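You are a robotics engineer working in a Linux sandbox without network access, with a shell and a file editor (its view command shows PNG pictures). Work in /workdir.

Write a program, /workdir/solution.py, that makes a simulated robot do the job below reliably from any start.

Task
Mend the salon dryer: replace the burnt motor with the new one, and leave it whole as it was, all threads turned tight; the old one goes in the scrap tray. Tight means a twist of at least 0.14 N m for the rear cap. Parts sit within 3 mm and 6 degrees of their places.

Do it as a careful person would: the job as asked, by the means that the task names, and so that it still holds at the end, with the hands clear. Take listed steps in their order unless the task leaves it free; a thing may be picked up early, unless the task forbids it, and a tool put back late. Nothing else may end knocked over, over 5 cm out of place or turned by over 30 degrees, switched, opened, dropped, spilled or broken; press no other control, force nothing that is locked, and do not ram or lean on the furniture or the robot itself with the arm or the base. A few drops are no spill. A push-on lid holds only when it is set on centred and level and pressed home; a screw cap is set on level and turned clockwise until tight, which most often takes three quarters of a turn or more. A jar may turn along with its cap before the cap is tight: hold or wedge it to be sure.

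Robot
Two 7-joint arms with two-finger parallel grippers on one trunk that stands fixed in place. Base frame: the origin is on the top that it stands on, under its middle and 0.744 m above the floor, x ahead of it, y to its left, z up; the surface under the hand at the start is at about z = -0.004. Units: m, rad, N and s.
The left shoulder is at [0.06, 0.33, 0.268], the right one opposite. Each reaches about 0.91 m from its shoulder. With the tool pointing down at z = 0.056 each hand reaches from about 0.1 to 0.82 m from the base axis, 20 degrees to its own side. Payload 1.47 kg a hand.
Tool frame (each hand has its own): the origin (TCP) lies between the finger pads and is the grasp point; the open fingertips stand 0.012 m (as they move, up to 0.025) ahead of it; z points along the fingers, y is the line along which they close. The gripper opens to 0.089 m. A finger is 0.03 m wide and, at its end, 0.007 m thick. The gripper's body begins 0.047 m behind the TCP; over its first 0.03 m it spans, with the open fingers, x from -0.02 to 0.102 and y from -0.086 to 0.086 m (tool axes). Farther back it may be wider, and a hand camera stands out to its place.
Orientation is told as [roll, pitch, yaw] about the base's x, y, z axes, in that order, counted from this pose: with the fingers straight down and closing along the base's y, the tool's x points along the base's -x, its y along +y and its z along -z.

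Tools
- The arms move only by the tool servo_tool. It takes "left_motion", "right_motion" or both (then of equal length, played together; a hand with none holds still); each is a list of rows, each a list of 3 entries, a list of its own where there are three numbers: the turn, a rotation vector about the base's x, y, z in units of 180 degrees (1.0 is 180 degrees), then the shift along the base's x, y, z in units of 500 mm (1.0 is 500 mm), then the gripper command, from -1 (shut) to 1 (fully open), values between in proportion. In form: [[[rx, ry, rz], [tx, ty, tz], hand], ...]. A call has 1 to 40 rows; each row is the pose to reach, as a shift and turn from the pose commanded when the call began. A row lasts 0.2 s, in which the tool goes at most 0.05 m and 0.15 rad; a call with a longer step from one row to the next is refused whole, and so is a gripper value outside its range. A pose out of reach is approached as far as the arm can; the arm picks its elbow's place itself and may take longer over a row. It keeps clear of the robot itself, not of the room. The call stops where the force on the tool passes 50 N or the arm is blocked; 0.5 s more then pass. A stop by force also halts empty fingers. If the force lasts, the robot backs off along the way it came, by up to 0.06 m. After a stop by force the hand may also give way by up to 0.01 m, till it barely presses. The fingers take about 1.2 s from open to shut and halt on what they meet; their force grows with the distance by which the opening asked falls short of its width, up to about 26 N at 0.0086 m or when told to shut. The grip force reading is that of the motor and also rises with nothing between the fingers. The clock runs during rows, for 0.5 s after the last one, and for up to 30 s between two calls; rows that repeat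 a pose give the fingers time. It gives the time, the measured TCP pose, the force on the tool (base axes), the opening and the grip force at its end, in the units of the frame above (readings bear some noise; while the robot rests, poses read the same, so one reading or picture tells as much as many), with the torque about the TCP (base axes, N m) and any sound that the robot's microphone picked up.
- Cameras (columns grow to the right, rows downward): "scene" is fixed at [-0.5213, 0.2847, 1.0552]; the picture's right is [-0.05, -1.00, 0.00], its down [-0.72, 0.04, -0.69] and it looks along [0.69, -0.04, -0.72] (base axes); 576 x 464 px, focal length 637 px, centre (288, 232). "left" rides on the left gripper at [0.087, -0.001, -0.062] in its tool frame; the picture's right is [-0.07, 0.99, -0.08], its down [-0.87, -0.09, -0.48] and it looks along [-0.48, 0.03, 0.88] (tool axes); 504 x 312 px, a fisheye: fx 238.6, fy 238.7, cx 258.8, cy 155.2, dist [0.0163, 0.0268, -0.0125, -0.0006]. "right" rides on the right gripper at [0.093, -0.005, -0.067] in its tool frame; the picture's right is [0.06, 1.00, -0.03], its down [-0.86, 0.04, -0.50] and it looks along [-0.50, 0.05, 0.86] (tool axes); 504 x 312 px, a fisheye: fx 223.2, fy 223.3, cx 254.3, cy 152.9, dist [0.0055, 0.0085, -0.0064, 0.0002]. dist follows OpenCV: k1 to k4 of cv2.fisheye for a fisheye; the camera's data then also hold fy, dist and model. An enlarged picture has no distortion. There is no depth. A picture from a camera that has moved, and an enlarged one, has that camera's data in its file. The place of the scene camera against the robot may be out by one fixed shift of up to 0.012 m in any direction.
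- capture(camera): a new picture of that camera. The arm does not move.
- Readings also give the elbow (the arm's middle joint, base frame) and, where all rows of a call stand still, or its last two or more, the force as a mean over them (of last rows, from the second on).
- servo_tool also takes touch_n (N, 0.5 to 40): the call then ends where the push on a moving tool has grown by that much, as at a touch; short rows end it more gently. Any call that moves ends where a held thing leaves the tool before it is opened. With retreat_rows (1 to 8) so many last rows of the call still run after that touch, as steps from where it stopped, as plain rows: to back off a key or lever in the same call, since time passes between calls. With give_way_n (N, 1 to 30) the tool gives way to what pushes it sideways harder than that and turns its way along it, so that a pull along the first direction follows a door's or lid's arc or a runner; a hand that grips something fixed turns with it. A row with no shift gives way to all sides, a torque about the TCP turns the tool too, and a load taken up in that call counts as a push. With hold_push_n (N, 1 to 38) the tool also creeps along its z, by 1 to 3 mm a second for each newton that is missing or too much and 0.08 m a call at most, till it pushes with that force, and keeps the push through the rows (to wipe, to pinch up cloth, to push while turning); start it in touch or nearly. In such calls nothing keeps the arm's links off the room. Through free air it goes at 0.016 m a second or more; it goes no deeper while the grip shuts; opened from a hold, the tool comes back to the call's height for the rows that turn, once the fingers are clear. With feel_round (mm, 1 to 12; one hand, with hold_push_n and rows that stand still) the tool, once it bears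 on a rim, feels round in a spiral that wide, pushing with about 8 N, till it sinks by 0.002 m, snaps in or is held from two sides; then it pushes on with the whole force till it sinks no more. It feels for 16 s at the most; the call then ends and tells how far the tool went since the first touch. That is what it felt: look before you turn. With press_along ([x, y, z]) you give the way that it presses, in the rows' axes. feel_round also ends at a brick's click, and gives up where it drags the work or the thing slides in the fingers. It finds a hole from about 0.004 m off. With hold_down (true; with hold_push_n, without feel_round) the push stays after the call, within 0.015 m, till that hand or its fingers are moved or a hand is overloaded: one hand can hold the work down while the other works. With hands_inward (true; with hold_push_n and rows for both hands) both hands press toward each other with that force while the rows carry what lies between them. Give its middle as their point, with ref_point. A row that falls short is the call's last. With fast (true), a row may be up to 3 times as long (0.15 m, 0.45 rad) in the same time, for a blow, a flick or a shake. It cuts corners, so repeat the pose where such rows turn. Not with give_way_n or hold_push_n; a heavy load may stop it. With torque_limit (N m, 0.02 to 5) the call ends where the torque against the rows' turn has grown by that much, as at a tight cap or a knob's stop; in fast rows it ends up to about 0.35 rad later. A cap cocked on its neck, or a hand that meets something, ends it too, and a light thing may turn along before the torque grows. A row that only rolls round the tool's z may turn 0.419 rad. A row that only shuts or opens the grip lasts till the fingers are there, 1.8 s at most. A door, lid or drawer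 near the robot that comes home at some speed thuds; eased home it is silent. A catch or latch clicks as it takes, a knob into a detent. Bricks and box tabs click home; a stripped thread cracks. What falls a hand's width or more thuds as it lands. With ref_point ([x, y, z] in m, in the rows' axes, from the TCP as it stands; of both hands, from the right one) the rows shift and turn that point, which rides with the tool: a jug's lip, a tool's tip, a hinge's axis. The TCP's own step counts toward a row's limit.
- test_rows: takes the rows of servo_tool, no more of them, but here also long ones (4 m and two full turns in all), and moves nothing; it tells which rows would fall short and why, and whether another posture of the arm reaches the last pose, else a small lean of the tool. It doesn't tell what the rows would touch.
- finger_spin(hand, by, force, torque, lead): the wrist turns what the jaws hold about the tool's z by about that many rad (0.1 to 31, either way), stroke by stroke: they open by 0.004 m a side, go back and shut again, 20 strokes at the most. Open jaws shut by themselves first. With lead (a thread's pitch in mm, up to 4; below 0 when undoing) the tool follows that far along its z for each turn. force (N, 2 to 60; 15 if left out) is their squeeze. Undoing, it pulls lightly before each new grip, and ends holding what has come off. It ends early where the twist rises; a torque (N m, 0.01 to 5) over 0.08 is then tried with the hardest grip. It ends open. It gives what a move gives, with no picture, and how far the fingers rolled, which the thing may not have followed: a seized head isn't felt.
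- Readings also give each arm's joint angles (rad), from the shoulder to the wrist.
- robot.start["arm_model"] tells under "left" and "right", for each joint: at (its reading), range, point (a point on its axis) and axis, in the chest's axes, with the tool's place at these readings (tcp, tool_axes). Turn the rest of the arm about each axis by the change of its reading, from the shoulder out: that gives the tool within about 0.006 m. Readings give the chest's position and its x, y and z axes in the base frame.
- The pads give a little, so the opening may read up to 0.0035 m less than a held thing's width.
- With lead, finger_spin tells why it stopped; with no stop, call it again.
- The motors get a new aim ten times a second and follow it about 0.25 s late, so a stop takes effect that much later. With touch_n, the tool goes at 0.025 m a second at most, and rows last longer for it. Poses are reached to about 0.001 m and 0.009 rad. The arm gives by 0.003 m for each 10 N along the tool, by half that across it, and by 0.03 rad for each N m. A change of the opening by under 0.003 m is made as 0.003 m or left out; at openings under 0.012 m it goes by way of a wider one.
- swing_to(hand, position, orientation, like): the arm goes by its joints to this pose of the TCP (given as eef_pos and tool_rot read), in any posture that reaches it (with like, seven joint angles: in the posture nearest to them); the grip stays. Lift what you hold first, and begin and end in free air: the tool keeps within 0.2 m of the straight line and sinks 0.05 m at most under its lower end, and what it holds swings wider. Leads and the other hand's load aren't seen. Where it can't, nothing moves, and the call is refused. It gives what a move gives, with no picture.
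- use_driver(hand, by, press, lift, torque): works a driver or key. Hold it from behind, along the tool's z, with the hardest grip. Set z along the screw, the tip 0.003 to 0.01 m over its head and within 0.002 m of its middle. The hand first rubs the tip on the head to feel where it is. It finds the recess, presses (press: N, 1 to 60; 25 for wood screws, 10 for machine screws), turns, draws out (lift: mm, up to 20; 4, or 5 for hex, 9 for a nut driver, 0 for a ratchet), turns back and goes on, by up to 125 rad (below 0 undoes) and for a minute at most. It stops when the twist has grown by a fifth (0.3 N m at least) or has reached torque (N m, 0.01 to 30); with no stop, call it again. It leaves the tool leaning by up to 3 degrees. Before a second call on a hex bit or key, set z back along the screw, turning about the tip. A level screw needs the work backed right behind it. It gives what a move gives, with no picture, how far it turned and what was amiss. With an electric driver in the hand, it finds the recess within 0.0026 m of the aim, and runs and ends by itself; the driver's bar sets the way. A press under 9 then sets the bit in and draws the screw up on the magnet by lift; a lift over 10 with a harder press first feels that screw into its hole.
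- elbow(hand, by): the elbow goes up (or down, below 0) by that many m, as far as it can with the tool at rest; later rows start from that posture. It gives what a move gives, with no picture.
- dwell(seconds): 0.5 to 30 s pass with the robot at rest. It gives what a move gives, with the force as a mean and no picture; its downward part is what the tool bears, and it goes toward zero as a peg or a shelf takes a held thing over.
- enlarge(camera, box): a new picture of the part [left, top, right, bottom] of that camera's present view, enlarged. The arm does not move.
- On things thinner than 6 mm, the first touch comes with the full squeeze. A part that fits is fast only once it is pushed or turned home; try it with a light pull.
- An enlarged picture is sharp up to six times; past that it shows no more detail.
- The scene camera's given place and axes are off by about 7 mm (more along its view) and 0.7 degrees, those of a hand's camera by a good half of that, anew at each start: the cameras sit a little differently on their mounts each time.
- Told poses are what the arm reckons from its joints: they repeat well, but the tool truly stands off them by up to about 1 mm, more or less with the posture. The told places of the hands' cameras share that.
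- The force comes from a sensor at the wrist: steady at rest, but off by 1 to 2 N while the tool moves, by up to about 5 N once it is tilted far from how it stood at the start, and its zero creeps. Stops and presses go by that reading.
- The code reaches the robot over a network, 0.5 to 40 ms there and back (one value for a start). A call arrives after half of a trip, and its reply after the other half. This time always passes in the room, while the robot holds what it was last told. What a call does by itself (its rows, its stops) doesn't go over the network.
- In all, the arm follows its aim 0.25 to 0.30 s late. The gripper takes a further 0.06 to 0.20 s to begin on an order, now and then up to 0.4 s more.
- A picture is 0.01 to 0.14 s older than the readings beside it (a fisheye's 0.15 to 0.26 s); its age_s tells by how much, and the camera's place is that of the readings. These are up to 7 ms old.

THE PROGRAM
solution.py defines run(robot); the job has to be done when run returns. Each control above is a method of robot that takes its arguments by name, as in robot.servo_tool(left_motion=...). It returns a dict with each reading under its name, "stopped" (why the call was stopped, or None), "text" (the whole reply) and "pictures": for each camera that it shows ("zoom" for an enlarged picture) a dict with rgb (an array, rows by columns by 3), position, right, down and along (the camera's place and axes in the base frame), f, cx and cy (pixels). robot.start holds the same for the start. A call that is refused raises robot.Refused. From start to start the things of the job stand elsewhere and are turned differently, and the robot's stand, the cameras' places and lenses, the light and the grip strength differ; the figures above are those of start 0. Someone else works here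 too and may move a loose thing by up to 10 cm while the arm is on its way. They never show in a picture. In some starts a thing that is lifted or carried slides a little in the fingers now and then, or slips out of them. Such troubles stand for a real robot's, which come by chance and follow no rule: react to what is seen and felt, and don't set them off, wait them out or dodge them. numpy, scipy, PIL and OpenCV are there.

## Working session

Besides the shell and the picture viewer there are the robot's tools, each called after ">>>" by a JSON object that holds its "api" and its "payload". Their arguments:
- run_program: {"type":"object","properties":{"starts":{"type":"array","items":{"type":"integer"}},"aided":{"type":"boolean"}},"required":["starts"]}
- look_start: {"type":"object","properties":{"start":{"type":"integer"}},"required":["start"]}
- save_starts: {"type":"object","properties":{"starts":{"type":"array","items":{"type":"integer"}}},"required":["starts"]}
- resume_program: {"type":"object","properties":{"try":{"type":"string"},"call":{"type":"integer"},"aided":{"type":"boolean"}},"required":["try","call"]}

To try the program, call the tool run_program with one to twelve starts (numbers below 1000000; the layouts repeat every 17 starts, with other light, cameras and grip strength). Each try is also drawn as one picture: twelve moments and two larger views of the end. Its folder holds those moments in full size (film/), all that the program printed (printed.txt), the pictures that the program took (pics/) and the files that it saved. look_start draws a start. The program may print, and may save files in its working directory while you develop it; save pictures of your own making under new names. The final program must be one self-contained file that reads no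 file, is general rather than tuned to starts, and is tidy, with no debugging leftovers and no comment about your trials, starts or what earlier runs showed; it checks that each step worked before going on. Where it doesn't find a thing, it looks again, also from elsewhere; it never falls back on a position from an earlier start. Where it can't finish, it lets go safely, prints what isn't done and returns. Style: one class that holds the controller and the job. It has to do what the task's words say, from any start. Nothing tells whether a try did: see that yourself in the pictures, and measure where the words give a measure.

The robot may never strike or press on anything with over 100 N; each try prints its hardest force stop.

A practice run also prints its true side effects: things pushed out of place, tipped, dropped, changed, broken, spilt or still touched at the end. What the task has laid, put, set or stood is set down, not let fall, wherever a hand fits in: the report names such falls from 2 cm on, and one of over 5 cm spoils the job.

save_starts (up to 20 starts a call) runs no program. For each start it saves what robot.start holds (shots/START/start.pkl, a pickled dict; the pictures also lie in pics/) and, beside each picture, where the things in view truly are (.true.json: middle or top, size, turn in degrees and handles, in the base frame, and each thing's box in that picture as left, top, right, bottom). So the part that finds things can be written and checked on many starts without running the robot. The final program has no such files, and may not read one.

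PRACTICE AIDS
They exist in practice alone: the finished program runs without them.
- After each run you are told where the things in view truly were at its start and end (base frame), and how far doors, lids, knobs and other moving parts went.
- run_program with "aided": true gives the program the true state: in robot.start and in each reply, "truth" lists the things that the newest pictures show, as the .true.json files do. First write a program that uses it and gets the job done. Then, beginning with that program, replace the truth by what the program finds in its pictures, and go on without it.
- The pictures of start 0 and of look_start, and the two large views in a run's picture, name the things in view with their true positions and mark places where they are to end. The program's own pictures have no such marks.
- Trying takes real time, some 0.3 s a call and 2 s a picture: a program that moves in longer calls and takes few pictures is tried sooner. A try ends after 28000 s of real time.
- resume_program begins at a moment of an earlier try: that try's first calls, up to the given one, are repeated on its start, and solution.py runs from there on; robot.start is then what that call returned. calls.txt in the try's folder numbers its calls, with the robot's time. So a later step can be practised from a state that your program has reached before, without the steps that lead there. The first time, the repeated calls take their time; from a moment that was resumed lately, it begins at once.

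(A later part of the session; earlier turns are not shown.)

>>> {"api": "run_program", "payload": {"starts": [155,156,158,163,167,169], "aided": true}}

```text
start 155: the program ran to its end; ended at 1207 s after 921 calls; force stops 0; side effects: none; picture: runs/062_start155/film.png
truly, at the start (base frame, m): new motor middle [0.233, 0.208, 0.02], turned -109.0 degrees; lint filter middle [0.322, 0.18, 0.12], turned -93.0 degrees; rear cap middle [0.322, 0.18, 0.118], turned -93.0 degrees; scrap top [0.24, 0.346, 0.001], turned -43.0 degrees; leaflet middle [0.56, 0.103, 0.133], turned -102.0 degrees; salon dryer middle [0.317, 0.099, 0.055], turned -93.0 degrees; scrap tray middle [0.24, 0.346, 0.011], turned -43.0 degrees
truly, at the end (base frame, m): lint filter middle [0.323, 0.18, 0.12], turned -11.0 degrees; rear cap middle [0.323, 0.18, 0.118], turned 128.0 degrees; burnt motor middle [0.249, 0.344, 0.024], turned -60.0 degrees; scrap top [0.24, 0.346, 0.001], turned -43.0 degrees; salon dryer middle [0.317, 0.099, 0.055], turned -94.0 degrees; leaflet middle [0.56, 0.103, 0.133], turned -102.0 degrees; scrap tray middle [0.24, 0.346, 0.011], turned -43.0 degrees
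Setback: no bare spot was found on the table
The dryer is mended.

start 156: the program ran to its end; ended at 1159 s after 890 calls; force stops 0; side effects: none; picture: runs/062_start156/film.png
truly, at the start (base frame, m): new motor middle [0.226, 0.195, 0.014], turned 29.0 degrees; lint filter middle [0.356, 0.145, 0.109], turned -128.0 degrees; rear cap middle [0.356, 0.145, 0.108], turned -10.0 degrees; scrap top [0.274, 0.311, -0.003], turned -120.0 degrees; leaflet middle [0.514, -0.002, 0.131], turned -139.0 degrees; salon dryer middle [0.309, 0.085, 0.048], turned -128.0 degrees; scrap tray middle [0.274, 0.311, 0.005], turned -120.0 degrees
truly, at the end (base frame, m): lint filter middle [0.356, 0.144, 0.109], turned -2.0 degrees; rear cap middle [0.356, 0.144, 0.107], turned -58.0 degrees; burnt motor middle [0.277, 0.314, 0.018], turned 139.0 degrees; scrap top [0.274, 0.311, -0.003], turned -120.0 degrees; salon dryer middle [0.308, 0.085, 0.048], turned -129.0 degrees; leaflet middle [0.514, -0.002, 0.131], turned -139.0 degrees; scrap tray middle [0.274, 0.311, 0.005], turned -120.0 degrees
Setback: no bare spot was found on the table
The dryer is mended.

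start 158: the program ran to its end; ended at 1316 s after 986 calls; force stops 0; side effects: none; picture: runs/062_start158/film.png
truly, at the start (base frame, m): new motor middle [0.076, 0.135, 0.017], turned -68.0 degrees; lint filter middle [0.292, 0.141, 0.117], turned -130.0 degrees; rear cap middle [0.292, 0.141, 0.116], turned -12.0 degrees; scrap top [0.272, 0.315, -0.001], turned -123.0 degrees; leaflet middle [0.474, 0.039, 0.133], turned -143.0 degrees; salon dryer middle [0.24, 0.08, 0.053], turned -130.0 degrees; scrap tray middle [0.272, 0.315, 0.008], turned -123.0 degrees
truly, at the end (base frame, m): lint filter middle [0.293, 0.14, 0.117], turned -77.0 degrees; rear cap middle [0.292, 0.14, 0.115], turned 123.0 degrees; burnt motor middle [0.275, 0.319, 0.021], turned -74.0 degrees; scrap top [0.272, 0.315, -0.001], turned -123.0 degrees; salon dryer middle [0.24, 0.08, 0.053], turned -131.0 degrees; leaflet middle [0.474, 0.039, 0.133], turned -143.0 degrees; scrap tray middle [0.272, 0.315, 0.008], turned -123.0 degrees
Setback: no bare spot was found on the table
Setback: stopped in row 4 (left hand): the held thing left the tool; the commanded pose is now the measured one
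Setback: stopped in row 7 (left hand): the held thing left the tool; the commanded pose is now the measured one
The dryer is mended.

start 163: the program ran to its end; ended at 575 s after 338 calls; force stops 3, the hardest at 256 N; side effects: none; picture: runs/062_start163/film.png
truly, at the start (base frame, m): new motor middle [0.218, 0.034, 0.013], turned 138.0 degrees; lint filter middle [0.336, 0.213, 0.111], turned -86.0 degrees; rear cap middle [0.336, 0.213, 0.11], turned 54.0 degrees; scrap top [0.266, 0.431, -0.005], turned -87.0 degrees; salon dryer middle [0.342, 0.134, 0.048], turned -86.0 degrees; leaflet middle [0.557, 0.277, 0.134], turned -97.0 degrees; scrap tray middle [0.266, 0.431, 0.004], turned -87.0 degrees
truly, at the end (base frame, m): new motor middle [0.218, 0.034, 0.013], turned 138.0 degrees; lint filter middle [0.405, 0.503, 0.002], turned 145.0 degrees; rear cap middle [0.369, 0.595, 0.02], turned 64.0 degrees; burnt motor middle [0.348, 0.809, 0.013], turned -109.0 degrees; scrap top [0.266, 0.431, -0.005], turned -87.0 degrees
Setback: the left hand met something
Setback: no bare spot was found on the table
Setback: stopped (left hand): the force on the tool passed its limit at 256 N (the readings are from after the stop); the commanded pose is now the measured one
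Setback: stopped (left hand): the force on the tool passed its limit at 247 N (the readings are from after the stop); the commanded pose is now the measured one
Setback: stopped (left hand): the force on the tool passed its limit at 243 N (the readings are from after the stop); the commanded pose is now the measured one
rce on the tool passed its limit at 243 N (the readings are from after the stop); the commanded pose is now the measured one. Not done: put the burnt motor in the scrap tray; fit the new motor; fit the lint filter; screw the rear cap tight; look over the work.

start 167: the program ran to its end; ended at 1320 s after 993 calls; force stops 0; side effects: none; picture: runs/062_start167/film.png
truly, at the start (base frame, m): new motor middle [0.353, -0.027, 0.018], turned 27.0 degrees; lint filter middle [0.248, 0.055, 0.113], turned -135.0 degrees; rear cap middle [0.248, 0.055, 0.112], turned 21.0 degrees; scrap top [0.314, 0.257, 0.001], turned -168.0 degrees; leaflet middle [0.457, -0.119, 0.121], turned -133.0 degrees; scrap tray middle [0.314, 0.257, 0.01], turned -168.0 degrees; salon dryer middle [0.194, 0.001, 0.052], turned -135.0 degrees
truly, at the end (base frame, m): lint filter middle [0.249, 0.054, 0.113], turned 108.0 degrees; rear cap middle [0.249, 0.055, 0.111], turned 25.0 degrees; burnt motor middle [0.318, 0.257, 0.022], turned -173.0 degrees; scrap top [0.314, 0.257, 0.001], turned -168.0 degrees; salon dryer middle [0.194, 0.001, 0.052], turned -136.0 degrees; leaflet middle [0.457, -0.119, 0.121], turned -133.0 degrees; scrap tray middle [0.314, 0.257, 0.01], turned -168.0 degrees
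Setback: no bare spot was found on the table
Setback: stopped in row 4 (left hand): the held thing left the tool; the commanded pose is now the measured one
Setback: stopped in row 4 (left hand): the held thing left the tool; the commanded pose is now the measured one
The dryer is mended.

start 169: the program ran to its end; ended at 1592 s after 1680 calls; force stops 0; side effects: none; picture: runs/062_start169/film.png
truly, at the start (base frame, m): new motor middle [0.012, 0.199, 0.021], turned -126.0 degrees; lint filter middle [0.234, 0.199, 0.119], turned -88.0 degrees; rear cap middle [0.234, 0.199, 0.119], turned 88.0 degrees; scrap top [0.275, 0.366, 0.002], turned -84.0 degrees; leaflet middle [0.533, 0.109, 0.126], turned -91.0 degrees; salon dryer middle [0.237, 0.12, 0.056], turned -88.0 degrees; scrap tray middle [0.275, 0.366, 0.011], turned -84.0 degrees
truly, at the end (base frame, m): new motor middle [0.235, 0.198, 0.102], turned 73.0 degrees; lint filter middle [0.247, 0.25, 0.021], turned -75.0 degrees; rear cap middle [0.406, 0.426, 0.027], turned 17.0 degrees; burnt motor middle [0.282, 0.37, 0.025], turned -142.0 degrees; scrap top [0.275, 0.367, 0.002], turned -85.0 degrees; scrap tray middle [0.275, 0.367, 0.011], turned -85.0 degrees; salon dryer middle [0.237, 0.119, 0.056], turned -88.0 degrees; leaflet middle [0.533, 0.109, 0.126], turned -91.0 degrees
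Setback: stopped in row 23 (left hand): the arm was blocked (hand on something outside); the commanded pose is now the measured one
Setback: stopped in row 16 (left hand): the arm was blocked (hand on something outside); the commanded pose is now the measured one
Setback: the lint filter is not to be found on the table
Setback: the lint filter is not where it was seen
Setback: the lint filter is not to be found on the table
Setback: the lint filter is not where it was seen
Stopped: the lint filter is not where it was seen. Not done: fit the lint filter; screw the rear cap tight; look over the work.
```

```bash
cd /workdir && grep -n -B3 -A1 "met something" runs/062_start163/log.txt | cut -c1-200; grep -n -B12 -A14 -m1 "256 N" runs/062_start163/log.txt | cut -c1-200; echo; grep -n -B4 -A3 "blocked" runs/062_start169/log.txt | cut -c1-200
```

```text
158-  186 337.3 l swing<try_swing<reach_for p[466.4 596.  211.7] r[-0.005, 0.002, -2.763] F[-0.3, 0.3, 0.1] Tz0.0 g0.0455
159-REACH [0.4668 0.5963 0.0165] [-0.2    -1.1208]
160-  190 347.2 l move_clear<put_down<lay_on_side p[458.  592.3  48.8] r[0.002, 1.059, -2.761] F[-0.5, 0.4, 0.0] Tz-0.07 g0.0455 TOUCH
161:Setback: the left hand met something
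162-  191 348.8 l rise<carry<reach_for p[457.2 592.5 211.3] r[0.0, 1.056, -2.763] F[-0.2, 0.2, 0.0] Tz-0.05 g0.0455
243-  291 529.6 l swing<try_swing<go_to_lookout p[365.4 424.1 419.9] r[-0.004, 0.3, -2.84] F[-0.5, 0.1, 0.7] Tz0.0 g0.0888
244-  294 532.0 l grip<open_round<pick_up p[365.7 424.6 419.8] r[-0.002, 0.3, -2.838] F[-0.5, 0.0, 0.6] Tz0.0 g0.0528
245-   open burnt motor TRUE [0.348, 0.809, 0.013] top 0.035 tilt 0 yaw -109.0
246-  295 534.6 l swing<try_swing<reach_for p[468.8 597.9 210.9] r[0.0, -0.004, -2.559] F[-0.4, 0.2, 0.7] Tz-0.01 g0.0528
247-REACH [0.4687 0.5974 0.0445] [0. 0.]
248-SIGHT burnt motor [0.4687 0.5974 0.0355] -> None TRUE [0.348, 0.809, 0.013] top 0.035 tilt 0 yaw -109.0
249-  299 537.1 l grip<lookouts<search_standing p[468.8 597.4 211.1] r[0.0, -0.004, -2.559] F[-0.4, 0.2, 0.6] Tz-0.01 g0.0888
250-  300 538.2 l rise<go_to_lookout<lookouts p[468.4 597.6 321.6] r[0.0, -0.002, -2.559] F[-0.6, -0.3, 0.0] Tz-0.01 g0.0888
251-  301 539.8 l swing<try_swing<go_to_lookout p[365.6 424.1 419.7] r[-0.007, 0.304, -2.847] F[-0.7, 0.1, 0.2] Tz-0.01 g0.0888
252-SIGHT burnt motor [0.3468 0.8043 0.0355] -> [0.348  0.8101 0.0355] TRUE [0.348, 0.809, 0.013] top 0.035 tilt 0 yaw -109.0
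253-  306 543.4 l grip<open_round<pick_up p[365.8 424.5 419.9] r[-0.005, 0.302, -2.845] F[-0.5, 0.0, 0.2] Tz-0.01 g0.0528
254-   open burnt motor TRUE [0.348, 0.809, 0.013] top 0.035 tilt 0 yaw -109.0
255:  307 545.3 l swing<try_swing<reach_for p[380.3 757.8 258.4] r[0.007, 0.044, -1.873] F[-1.7, -0.9, 0.7] Tz0.01 g0.0528 stops so far: 1, the hardest at 256 N stopped (left hand): the force on the t
256-Setback: stopped (left hand): the force on the tool passed its limit at 256 N (the readings are from after the stop); the commanded pose is now the measured one
257-  308 546.4 l grip<recover<<module> p[381.3 757.3 258.3] r[0.007, 0.035, -1.873] F[-1.4, -2.9, 1.5] Tz0.0 g0.0686 stops so far: 1, the hardest at 256 N
258-  309 547.8 l grip<lookouts<search_tray p[381.3 757.2 258.4] r[0.007, 0.035, -1.873] F[-1.3, -3.6, 1.4] Tz-0.01 g0.0888 stops so far: 1, the hardest at 256 N
259-  310 548.7 l rise<go_to_lookout<lookouts p[381.8 756.4 319.3] r[0.012, 0.026, -1.875] F[-1.1, -3.3, -0.7] Tz-0.03 g0.0888 stops so far: 1, the hardest at 256 N
260-  311 550.4 l swing<try_swing<go_to_lookout p[365.1 424.5 419.9] r[-0.005, 0.304, -2.847] F[-0.2, 0.2, 0.0] Tz-0.01 g0.0888 stops so far: 1, the hardest at 256 N
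261-  314 552.2 l swing<try_swing<go_to_lookout p[366.  424.5 420. ] r[-0.002, 0.302, -2.845] F[-0.4, 0.4, -0.1] Tz-0.03 g0.0888 stops so far: 1, the hardest at 256 N
262-SIGHT burnt motor [0.3468 0.8043 0.0355] -> [0.3482 0.8099 0.0355] TRUE [0.348, 0.809, 0.013] top 0.035 tilt 0 yaw -109.0
263-  319 555.8 l grip<open_round<pick_up p[366.  424.5 420. ] r[-0.002, 0.302, -2.845] F[-0.4, 0.3, 0.0] Tz-0.02 g0.0528 stops so far: 1, the hardest at 256 N
264-   open burnt motor TRUE [0.348, 0.809, 0.013] top 0.035 tilt 0 yaw -109.0
265-  320 557.7 l swing<try_swing<reach_for p[380.6 756.6 256. ] r[0.007, 0.031, -1.869] F[-1.2, -3.9, -0.3] Tz-0.01 g0.0528 stops so far: 2, the hardest at 256 N stopped (left hand): the force on the
266-Setback: stopped (left hand): the force on the tool passed its limit at 247 N (the readings are from after the stop); the commanded pose is now the measured one
267-  321 559.2 l grip<recover<<module> p[380.7 756.2 256.5] r[0.003, 0.033, -1.869] F[-0.4, 0.6, 0.1] Tz-0.01 g0.0686 stops so far: 2, the hardest at 256 N
268-  322 560.4 l grip<lookouts<search_tray p[380.7 756.2 256.4] r[0.003, 0.033, -1.869] F[-0.4, 0.6, 0.2] Tz-0.01 g0.0888 stops so far: 2, the hardest at 256 N
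269-  323 561.3 l rise<go_to_lookout<lookouts p[380.9 756.3 322.9] r[0.011, 0.028, -1.869] F[-0.5, 0.2, -0.1] Tz0.0 g0.0888 stops so far: 2, the hardest at 256 N

154-  182 332.5 l move_clear<grasp<pick_up p[304.5 512.6  30.5] r[-0.002, -0.454, -2.499] F[0.1, -0.4, 0.3] Tz-0.01 g0.0624
155-  183 334.4 l grip<squeeze<grasp p[304.5 512.6  30.7] r[-0.002, -0.452, -2.499] F[0.1, -0.2, 0.3] Tz0.0 g0.0464
156-  184 336.0 l rise<pick_up<lay_on_side p[303.9 512.3 218.9] r[0.0, -0.452, -2.499] F[0.2, -0.2, -0.4] Tz-0.02 g0.0464
157-PICKED lint filter [ 0.0043 -0.      0.0097] 0.45 [0.3036 0.5121 0.2083] TRUE [0.303, 0.512, 0.197] top 0.208 tilt 0 yaw -142.0
158:  186 341.1 l carry<reach_for<free_spot p[492.2 429.  218.6] r[-0.002, -0.454, -2.902] F[0.0, -0.1, -0.1] Tz0.01 g0.0464 the left wrist leant on something, up to 33 N stops so far: 1 stopped in ro
159:Setback: stopped in row 23 (left hand): the arm was blocked (hand on something outside); the commanded pose is now the measured one
160:  188 342.0 l carry<reach_for<free_spot p[491.3 429.  219. ] r[-0.006, -0.457, -2.897] F[-0.1, -0.1, -0.1] Tz0.01 g0.0464 the left wrist leant on something, up to 51 N hardest press of base, trunk
161:  189 343.2 l lower<recover<<module> p[492.7 429.5 212.5] r[-0.005, -0.45, -2.897] F[0.3, -0.3, 0.1] Tz-0.01 g0.0464 the left wrist leant on something, up to 38 N hardest press of base, trunk or a
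162-  190 345.3 r swing<hold_dryer<take_off p[232.5 113.7 396.5] r[0.45, 0.0, -0.241] F[-0.4, 0.1, 0.0] Tz-0.02 g0.0 the left wrist leant on something, up to 4 N hardest press of base, trunk or arm so
163-  191 357.1 r move_clear<hold_dryer<take_off p[232.5 113.6 116.6] r[0.449, 0.0, -0.241] F[-0.4, 0.3, 0.0] Tz-0.03 g0.0 the left wrist leant on something, up to 7 N hardest press of base, trunk or 
164-  192 359.8 r lower<hold_dryer<take_off p[233.4 113.3  98.5] r[0.449, 0.0, -0.241] F[-0.5, 0.3, 0.1] Tz-0.03 g0.0 the left wrist leant on something, up to 7 N hardest press of base, trunk or arm s
--
224-  258 478.7 l move_clear<grasp<pick_up p[403.7 536.6  57.5] r[0.0, -0.453, -2.597] F[0.2, -0.5, 0.2] Tz-0.02 g0.0532 hardest press of base, trunk or arm so far: 51 N stops so far: 3
225-  259 480.1 l grip<squeeze<grasp p[403.8 536.6  57.6] r[-0.002, -0.453, -2.597] F[0.3, -0.7, 0.3] Tz-0.03 g0.0372 hardest press of base, trunk or arm so far: 51 N stops so far: 3
226-  260 481.5 l rise<pick_up<lay_on_side p[403.1 536.3 186.5] r[0.0, -0.453, -2.599] F[0.3, -0.4, -1.4] Tz-0.03 g0.0372 hardest press of base, trunk or arm so far: 51 N stops so far: 3
227-PICKED burnt motor [0.0061 0.     0.0128] 0.45 [0.403  0.5362 0.1723] TRUE [0.401, 0.536, 0.15] top 0.172 tilt 0 yaw -147.0
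228:  262 485.1 l carry<reach_for<free_spot p[491.  439.8 187.1] r[-0.009, -0.457, -2.881] F[0.1, -0.5, -0.7] Tz-0.03 g0.0372 the left wrist leant on something, up to 61 N hardest press of base, trunk
229:Setback: stopped in row 16 (left hand): the arm was blocked (hand on something outside); the commanded pose is now the measured one
230:  264 486.1 l carry<reach_for<free_spot p[490.2 439.9 187.6] r[-0.012, -0.463, -2.874] F[0.2, -0.4, -0.9] Tz-0.02 g0.0372 the left wrist leant on something, up to 65 N hardest press of base, trunk
231:  265 487.4 l lower<recover<<module> p[488.8 439.9 177.7] r[-0.012, -0.468, -2.876] F[0.4, -0.3, -0.7] Tz-0.02 g0.0372 the left wrist leant on something, up to 23 N hardest press of base, trunk or
232-  266 489.1 l grip<lookouts<search_tray p[490.7 440.6 179. ] r[-0.012, -0.459, -2.876] F[-0.2, -0.2, -0.6] Tz0.0 g0.0888 the left wrist leant on something, up to 24 N heard: thud hardest press of 
233-  267 490.5 l rise<go_to_lookout<lookouts p[490.2 440.2 330. ] r[-0.01, -0.457, -2.876] F[-0.2, -0.4, -0.4] Tz-0.01 g0.0888 hardest press of base, trunk or arm so far: 62 N stops so far: 6
234-  268 492.4 l swing<try_swing<go_to_lookout p[365.5 424.8 420. ] r[0.0, 0.3, -2.843] F[0.0, 0.0, -0.7] Tz0.0 g0.0888 hardest press of base, trunk or arm so far: 62 N stops so far: 6
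```

View /workdir/runs/062_start163/film.png

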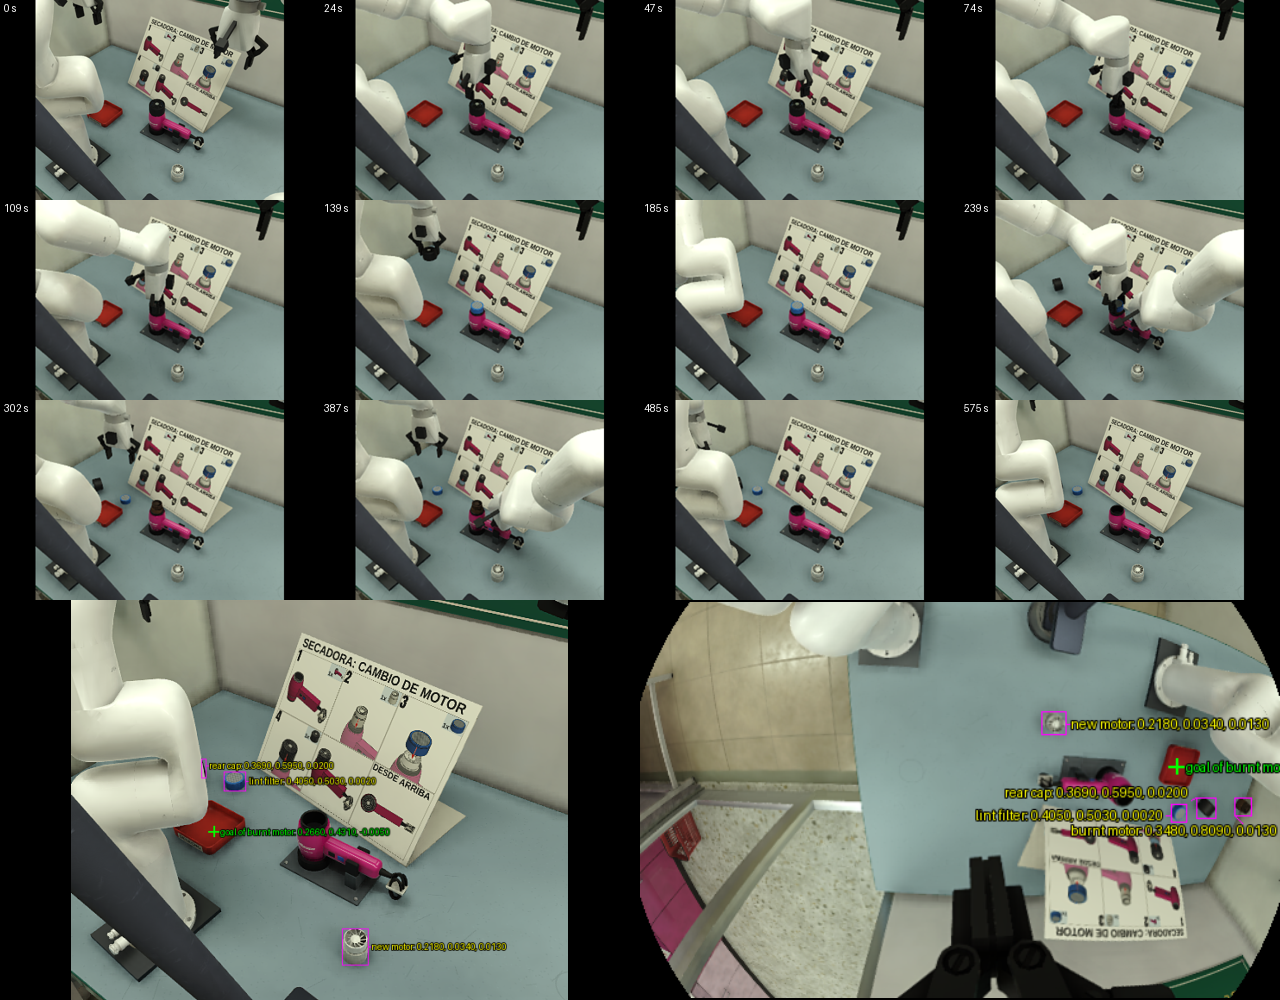

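```bash
cd /workdir && sed -n 1,420p src/main.py
```

```text
"""Mend the salon dryer: swap its burnt motor for the new one and close it again.

The left hand does the work and its camera finds everything; the right hand holds
the dryer down while parts are pulled out of it. Units: m, rad, N and s.
"""
from collections import defaultdict, namedtuple
from contextlib import suppress
from itertools import cycle

import cv2
import numpy as np
from scipy import ndimage
from scipy.optimize import least_squares
from scipy.spatial.transform import Rotation

# A round part in nominal sizes. width: where it is gripped; seat: its top over the table when
# fitted; grip: the TCP over its top; entered: no higher than this over its seat, it has passed
# the rim of the dryer's neck; ring: the radius of the sharpest circle on its top;
# edges: the radius and the depth under its top of other circles that show on it.
Part = namedtuple("Part", "name width height seat grip entered ring edges")
CAP = Part("rear cap", 0.056, 0.036, 0.1367, -0.002, 0.0067, 0.0065, ((0.0264, 0), (0.028, 0.0354)))
FILTER = Part("lint filter", 0.046, 0.021, 0.130, 0.005, 0.009, 0.019, ((0.022, 0), (0.023, 0.0204)))
OLD_MOTOR = Part("burnt motor", 0.0365, 0.044, 0.125, 0.009, 0.023, 0.0166,
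                 ((0.0177, 0), (0.0207, 0.0152), (0.0207, 0.0426)))
NEW_MOTOR = OLD_MOTOR._replace(name="new motor")
MOTORS = (OLD_MOTOR, NEW_MOTOR)
CAN = Part("motor's can", 0.0415, 0.028, None, 0.012, None, None, ())
ON_FAN = {motor: motor._replace(width=CAN.width, ring=0.0178) for motor in MOTORS}
MOUTH_UP = {cup: cup._replace(ring=cup.width / 2) for cup in (CAP, FILTER)}
UPTURNED = {**ON_FAN, **MOUTH_UP}
NECK = Part("dryer's neck", 0.049, 0.009, 0.1095, None, None, 0.024, ())

HANDLE_TOP = 0.075        # over the table
HOLD_POINT = 0.075        # along the handle, from the dryer's axis
TRAY_FLOOR = 0.004
TRAY_RIM = 0.025
THREAD_PITCH = 0.003
TIGHT = 0.28              # N m, twice what the task asks

FULL_GAP = 0.089
FINGERTIP = 0.024         # ahead of the TCP when nearly shut
PAD_DEPTH = 0.016         # where the pads bear on a part, ahead of the TCP
TRAVEL = 0.22             # TCP over the table: a held part clears the dryer
LOW_TRAVEL = 0.188        # ... and a held motor just clears the open dryer
HOVER = 0.05              # TCP over a part for a close look
ASIDE = 0.07              # TCP beside a point for the camera to look straight down on it
COLUMN_ROOM = 0.19        # the wrist keeps this far from the arm's own column
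STROKE = 4.8              # roll of the wrist between two grips of the cap
TIP_UP = 0.9              # turned so far, a lying part settles on its foot
LEANS = (0.0, 0.15, -0.15, 0.3, -0.3)     # of the hand, to keep it clear of what stands near
SURVEY = (0.3, -0.35, -1.0)   # bearings from the left shoulder for looking over the table
MAP_STEP = 0.004
TRIES = 5                 # at finding a thing or a spot
ATTEMPTS = 8              # at a step of the job

UP = np.array([0.0, 0.0, 1.0])
FINGERS_DOWN = np.diag([-1.0, 1.0, -1.0])

Setback = InterruptedError    # a step went wrong, but may be tried again
Stuck = RuntimeError          # the job cannot go on


# ------------------------------------------------------------------ geometry

def turn(vector):
    return Rotation.from_rotvec(vector).as_matrix()


def turn_between(start, end):
    return Rotation.from_matrix(end @ start.T).as_rotvec()


def heading(angle):
    return np.stack([np.cos(angle), np.sin(angle), np.zeros_like(angle)], axis=-1)


def bearing(vector):
    return float(np.arctan2(vector[1], vector[0]))


def span(vector):
    """Length as seen from above."""
    return np.hypot(vector[..., 0], vector[..., 1])


def at_height(point, z):
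    return np.array([point[0], point[1], z])


def level_grid(centre, half, step):
    ticks = np.arange(-round(half / step), round(half / step) + 1) * step
    x, y = np.meshgrid(ticks, ticks, indexing="ij")
    return centre + np.stack([x, y, np.zeros_like(x)], axis=-1)


def grid_step(grid):
    return grid[1, 0, 0] - grid[0, 0, 0]


def tool_axes(yaw, lean=0.0):
    """Fingers down; a lean above zero tips the wrist toward the camera's side."""
    return turn(yaw * UP) @ turn([0.0, -lean, 0.0]) @ FINGERS_DOWN


def hand_outline(gap):
    """Points on the underside of a hand and its camera, in the tool frame."""
    fingers = [(x, side * (gap / 2 + out), z) for x in (-0.015, 0.015) for side in (-1, 1)
               for out, z in ((0.007, 0.022), (0.018, -0.015), (0.042, -0.047))]
    camera = [(x, y, z) for x, z in ((0.07, -0.05), (0.102, -0.047), (0.112, -0.08)) for y in (-0.02, 0.02)]
    body = [0.05 * way - back * UP for way in heading(np.arange(8) * np.pi / 4) for back in (0.1, 0.18, 0.27)]
    return np.array(fingers + camera + body)


def arm_pose(model, joints):
    """TCP, tool axes, joint points and joint axes, in the chest's frame."""
    spin, shift, points, axes = np.eye(3), np.zeros(3), [], []
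    turns = turn(np.array(model["axis"]) * (joints - model["at"])[:, None])
    for point, axis, step in zip(np.array(model["point"]), model["axis"], turns):
        points.append(spin @ point + shift)
        axes.append(spin @ axis)
        shift = shift + spin @ (point - step @ point)
        spin = spin @ step
    return spin @ model["tcp"] + shift, spin @ np.transpose(model["tool_axes"]), np.array(points), np.array(axes)


def arm_posture(model, position, axes):
    """Joint angles with the elbow up for a pose in the chest's frame, or None."""
    joints = np.array([bearing(position - model["point"][0]) * model["axis"][0][2], -0.2, 0, 2.2, 0, 1.1, 0])
    _, reached, _, hinges = arm_pose(model, joints)
    joints[6] = turn_between(reached, axes) @ hinges[6]
    for _ in range(40):
        tcp, reached, points, hinges = arm_pose(model, joints)
        error = np.r_[position - tcp, 0.3 * turn_between(reached, axes), -0.3 * joints[2]]
        if np.abs(error).max() < 1e-5:
            joints[6] = (joints[6] + np.pi) % (2 * np.pi) - np.pi
            low, high = np.transpose(model["range"])
            return joints if np.all((joints > low + 0.08) & (joints < high - 0.08)) else None
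        slope = np.vstack([np.cross(hinges, tcp - points).T, 0.3 * hinges.T, 0.3 * np.eye(7)[2]])
        change = np.linalg.solve(slope.T @ slope + 1e-5 * np.eye(7), slope.T @ error)
        joints += change * min(1.0, 0.4 / np.abs(change).max())
    return None


# -------------------------------------------------------------------- vision

def moved_camera(picture, spin, shift):
    """The picture with its camera turned about the origin and then shifted."""
    axes = {name: spin @ picture[name] for name in ("right", "down", "along")}
    return {**picture, **axes, "position": spin @ picture["position"] + shift}


def project(picture, points):
    rays = points - picture["position"]
    x, y, z = (rays @ picture[name] for name in ("right", "down", "along"))
    if picture.get("model") == "fisheye":
        off_axis = np.hypot(x, y) + 1e-12
        angle = np.minimum(np.arctan2(off_axis, z), 1.5)
        gain = angle * np.polyval([*picture["dist"][::-1], 1.0], angle ** 2) / off_axis
    else:
        gain = 1.0 / np.maximum(z, 1e-4)
    return np.stack([picture["cx"] + picture["f"] * gain * x,
                     picture["cy"] + picture.get("fy", picture["f"]) * gain * y], axis=-1)


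def colours_at(picture, points, blur):
    """Colours at a 2-D array of points, blurred over so many metres; black out of view."""
    distance = np.linalg.norm(points.mean(axis=(0, 1)) - picture["position"])
    image = cv2.GaussianBlur(picture["rgb"].astype(np.float32), (0, 0), blur * picture["f"] / distance)
    return cv2.remap(image, project(picture, points).astype(np.float32), None, cv2.INTER_LINEAR)


def window_mean(image, window, weights=1.0):
    return cv2.filter2D(image.astype(np.float32), -1, (weights * window / window.sum()).astype(np.float32))


def peaks(scores, grid, least, apart, count):
    """The grid's best points, best first."""
    scores, found = scores.copy(), []
    while len(found) < count and scores.max() > least:
        found.append(grid[np.unravel_index(scores.argmax(), scores.shape)])
        scores[span(grid - found[-1]) < apart] = least
    return found


def bare_table(picture, grid, sample):
    """Where the grid shows the plain colour that prevails among its sample cells."""
    colours = colours_at(picture, grid, 0.003)
    logs = np.log(colours + 8)
    light = logs.mean(axis=-1)
    tint = logs[..., [0, 2]] - logs[..., [1]]
    sample = sample & (colours.max(axis=-1) > 40)
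    if not sample.any():
        return sample
    return ((span(tint - np.median(tint[sample], axis=0)) < 0.13)
            & (np.abs(light - np.median(light[sample])) < 0.6)
            & (ndimage.morphological_gradient(light, 3) < 0.15))


def reddish(picture, grid):
    red, green, blue = np.moveaxis(colours_at(picture, grid, 0.001), -1, 0)
    return (red > 1.6 * green + 10) & (red > blue)


def shade(part, colours):
    """The channel that rises outward across the part's ring."""
    red, green, blue = np.moveaxis(colours, -1, 0)
    if part in (FILTER, MOUTH_UP[FILTER]):
        return (blue - red) / (blue + red + 30) * (1 if part is FILTER else -1)
    if part is NECK:
        return (red - green) / (red + green + 90)
    light = np.log(colours.mean(axis=-1) + 10)
    return -light if part is CAP else light


def likeness(image, pattern, window, floor):
    """Normalised correlation within a window; contrast under floor counts for little."""
    pattern = (pattern - pattern[window].mean()) / pattern[window].std()
    match = window_mean(image, window, pattern.real)
    if np.iscomplexobj(pattern):
        match = np.hypot(match, window_mean(image, window, pattern.imag))
    spread = np.maximum(window_mean(image ** 2, window) - window_mean(image, window) ** 2, 0)
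    return match / np.sqrt(spread + floor ** 2)


def top_scores(picture, part, grid):
    """How much each point of a level grid looks like the middle of the part's top."""
    step = grid_step(grid)
    image = shade(part, colours_at(picture, grid, max(step / 2, 0.0007 if part is FILTER else 0)))
    window = max(0.022, part.ring + (0.008 if part in MOUTH_UP.values() else 0.002))
    offsets = level_grid(0.0, window, step)
    r, angle = span(offsets), np.arctan2(offsets[..., 1], offsets[..., 0])
    if part in ON_FAN.values():
        return np.maximum(likeness(image, 1.0 * ((r < 0.012) | (r > part.ring)), r < 0.02, 0.1), 0) ** 2
    if part not in MOTORS:
        return likeness(image, 1.0 * (r > part.ring), r < window, 0.1)
    blades = likeness(image, np.exp(11j * (angle - 25 * r)), (r > 0.009) & (r < 0.0155), 0.05)
    hub_and_rim = likeness(image, 1.0 * ((r < 0.0075) | (r > part.ring - 0.0004)), r < 0.018, 0.05)
    return 1.5 * np.sqrt(ndimage.maximum_filter(blades, round(0.004 / step)) * np.maximum(hub_and_rim, 0))


def fit_ring(picture, part, centre):
    """The middle of the part's ring near centre and at its height; None if it doesn't show."""
    spokes = heading(np.linspace(0, 2 * np.pi, 180, endpoint=False))
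    if part in MOUTH_UP.values():       # only the rim's far side stands out from the wall below it
        spokes = heading(bearing(centre - picture["position"]) + np.linspace(-1.7, 1.7, 90))
    for play in (0.004, 0.0025):
        radii = part.ring + np.arange(-play, play, 0.0001)
        image = shade(part, colours_at(picture, centre + spokes[:, None] * radii[:, None], 0.0001))
        rise = ndimage.gaussian_filter(image, (1, 2), order=(0, 1), mode=("wrap", "nearest"))
        edge = centre + spokes * radii[rise.argmax(axis=1), None]
        fit = least_squares(lambda circle, points: span(points - circle) - circle[2], args=(edge,),
                            x0=[*centre[:2], np.median(span(edge - centre))], loss="cauchy", f_scale=play / 12)
        centre = at_height(fit.x, centre[2])
    shows = np.mean(np.abs(fit.fun) < 0.0004) >= 0.6 and abs(fit.x[2] - part.ring) < 0.0022
    return centre if shows else None


def edge_strength(picture, part, scale, tops, axes):
    """How well the part's circles show, from 0 to 1, for each of several places of its top."""
    whole, near_side = heading(np.arange(48) * np.pi / 24), heading(np.linspace(-1.1, 1.1, 24))

    def shades(beyond):
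        circles = [(radius * scale + beyond) * (near_side if depth else whole) + depth * scale * UP
                   for radius, depth in ((part.ring, 0), *part.edges)]
        return np.log(15 + colours_at(picture, tops[:, None] + np.vstack(circles) @ axes.T, 0.0004))

    contrast = np.linalg.norm(shades(0.0008) - shades(-0.0008), axis=-1)
    return (contrast / (contrast + 0.25)).mean(axis=1)


def fit_held(picture, part, scale, top, lean):
    """Top and lean of a part that was gripped with this top and lean, and how well it shows.
    All is in the tool frame; the part can slide along its axis and tip between the pads."""
    slides = np.arange(-0.008, 0.014, 0.00025)
    pivot, axis = at_height(top, PAD_DEPTH), turn([0, lean, 0]) @ UP

    def moved(slide, tilt):
        return pivot + (top + np.multiply.outer(slide, axis) - pivot) @ turn([0, tilt, 0]).T

    tilts = np.arange(-30, 31) * 0.008
    scores = np.array([edge_strength(picture, part, scale, moved(slides, tilt), turn([0, lean + tilt, 0]))
                       - 0.2 * abs(tilt) - 2 * np.abs(slides) for tilt in tilts])
    row, column = np.unravel_index(scores.argmax(), scores.shape)
    slide, tilt = slides[column] * (abs(slides[column]) > 0.002), tilts[row] * (abs(tilts[row]) > 0.045)
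    return moved(slide, tilt), lean + tilt, scores.max()


def mistaken(picture, part, point):
    """Tells whether the colours round the point rule out that the part stands there, that way up."""
    middle, rim = (colours_at(picture, point + radius * heading(np.arange(16) * np.pi / 8)[None], 0.001)
                   for radius in (0.003, part.ring + 0.0014))
    if part is FILTER:                  # a grey mesh in a blue frame, but all blue from inside
        return max(shade(part, middle).mean(), 0.04) > 0.4 * shade(part, rim).mean()
    if part is MOUTH_UP[CAP]:           # its bright badge lies deep, and shows off the middle
        return middle.min() > rim.mean()
    red, green, blue = (rim if part in ON_FAN.values() else middle).mean(axis=(0, 1))
    burnt = red > 1.35 * blue * (green / 100) ** 0.25       # dark and brown, not bright and grey
    return part.name == (NEW_MOTOR if burnt else OLD_MOTOR).name


def find_top(picture, part, guess, reach):
    """The middle of the part's top within reach of guess and at its height, or None."""
    grid = level_grid(guess, reach + 0.03, 0.0007)
    scores = top_scores(picture, part, grid) * (span(grid - guess) < reach)
    for peak in peaks(scores, grid, 0.42, 0.01, 4):
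        top = fit_ring(picture, part, peak)
        if top is not None and not mistaken(picture, part, top):
            return top
    return None


def lying_scores(picture, part, grid, scale, bearings):
    """How much each point of a level grid looks like the middle of the lying part (of a motor: its can),
    seen from above, for each bearing of its top."""
    step = grid_step(grid)
    colours, offsets = colours_at(picture, grid, step / 2), level_grid(0.0, 0.044, step) / scale
    slope = np.linalg.norm(np.gradient(np.log(colours + 15), axis=(0, 1)), axis=(0, 3))
    body = CAN if part in MOTORS else part

    def scores(angle):
        along, across = offsets @ heading(angle), np.abs(offsets @ heading(angle + np.pi / 2))
        outside = np.maximum(np.abs(along) - body.height / 2, across - body.width / 2)
        if part not in MOTORS:
            return likeness(shade(MOUTH_UP[part], colours), 1.0 * (outside > 0), outside < 0.008, 0.05).clip(0) ** 2
        outside = np.minimum(outside, np.maximum(np.abs(along - 0.0228) - 0.0067, across - 0.0177))     # its fan
        return likeness(slope / (slope + 0.15), np.exp(-(outside / step / 1.5) ** 2), outside < 0.006, 0.05)

    return np.array([scores(angle) for angle in bearings])


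def find_lying(picture, part, guess, scale):
    """The middle of a lying part near guess and the bearing of its top, or None.
    Of a cap or filter, the bearing may be that of either end."""
    grid, bearings = level_grid(guess, 0.07, 0.001), np.radians(np.arange(0, 360, 3))
    scores = lying_scores(picture, part, grid, scale, bearings) * (span(grid - guess) < 0.026)
    way, row, column = np.unravel_index(scores.argmax(), scores.shape)
    turned_round = scores[way - len(bearings) // 2].max()
    if part in MOTORS:
        found = scores.max() > max(0.47, turned_round + 0.06) and not mistaken(picture, part, grid[row, column])
    else:
        found = scores.max() > 0.56
    return (grid[row, column], bearings[way]) if found else None


def find_handle(pictures, centre):
    """The bearing of the red strip that leaves the dryer's axis in all the pictures."""
    grid = level_grid(centre, 0.15, 0.002)
    red = np.mean([reddish(picture, grid) for picture in pictures], axis=0)

    def contrast(angle):
        along, across = (grid - centre) @ heading(angle), np.abs((grid - centre) @ heading(angle + np.pi / 2))
        strip = (along > 0.04) & (along < 0.135)
        return red[strip & (across < 0.015)].mean() - 0.5 * red[strip & (across > 0.02) & (across < 0.035)].mean()

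    return max(np.radians(np.arange(-180, 180)), key=contrast)


def find_tray(picture, grid):
    """Middle and half width of the one red patch that is as broad as the tray, or None."""
    red = ndimage.binary_fill_holes(ndimage.binary_closing(reddish(picture, grid), iterations=2))
    depth = ndimage.distance_transform_edt(np.pad(red, 1))[1:-1, 1:-1] * grid_step(grid)
    if not 0.043 < depth.max() < 0.075:
        return None
    return np.median(grid[depth > depth.max() - 0.002], axis=0), depth.max()


class DryerRepair:
    """The controller of both arms, and the job."""

    def __init__(self, robot):
        self.robot = robot
        self.state = robot.start
        self.chest = np.array(robot.start["chest position"])
        self.models = robot.start["arm_model"]
        self.aim = {hand: self.pose(hand) for hand in self.models}      # commanded poses
        self.gap = {hand: self.state[f"{hand}_finger_gap"] for hand in self.models}     # and openings
        self.mount = np.zeros(6)        # turn and shift of the left camera off its told place
        self.lens = self.in_tool_frame(robot.start["pictures"]["left"])
        self.table = 0.0                # the robot stands on the table; measured by touch later
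        self.scale = 1.0
        self.map = self.map_at(0)
        self.bare = self.free = None    # cells of the map that show the table; that do so for sure
        self.bench = None               # the table with what stands on it
        self.axis = self.handle = self.tray = None
        self.on_dryer = {CAP, FILTER, OLD_MOTOR}    # parts that may be on the dryer
        self.places = {}                # tops of the parts that stand outside it
        self.tried_ways = defaultdict(list)         # yaws and leans tried at a part or the tray
        self.neck_sides = cycle((0.0, 1.0, -1.0))   # from which a motor fallen onto the dryer is gripped
        self.dryer_held = False
        self.held = None                # the part in the left hand ...
        self.held_top = self.held_lean = None       # ... and how it sits there, in the tool frame

    # ---------------------------------------------------------------- moving

    def call(self, control, **arguments):
        try:
            return getattr(self.robot, control)(**arguments)
        except self.robot.Refused as refusal:
            raise Setback(f"{control} was refused: {refusal}") from refusal

    def pose(self, hand):
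        axes = Rotation.from_euler("xyz", self.state[f"{hand}_tool_rot"]).as_matrix() @ FINGERS_DOWN
        return np.array(self.state[f"{hand}_eef_pos"]), axes

    def shoulder(self, hand):
        return at_height(self.chest + self.models[hand]["point"][0], 0.0)

    def mid_yaw(self, hand, point):
        """The tool's yaw at this point with the wrist in the middle of its roll."""
        return bearing(point - self.shoulder(hand)) + np.pi

    def posture(self, hand, position, axes):
        return arm_posture(self.models[hand], position - self.chest, axes)

    def row(self, hand, shift, spin):
        return [(spin / np.pi).tolist(), (shift / 0.5).tolist(), float(2 * self.gap[hand] / FULL_GAP - 1)]

    def servo(self, hand, shift=0 * UP, spin=0 * UP, pace=0.04, spin_pace=0.14, rest=0, **options):
        """Shift and turn the tool. Tells whether a touch or torque that was asked for ended it."""
        count = int(np.ceil(max(np.linalg.norm(shift) / pace, np.linalg.norm(spin) / spin_pace, 1)))
```

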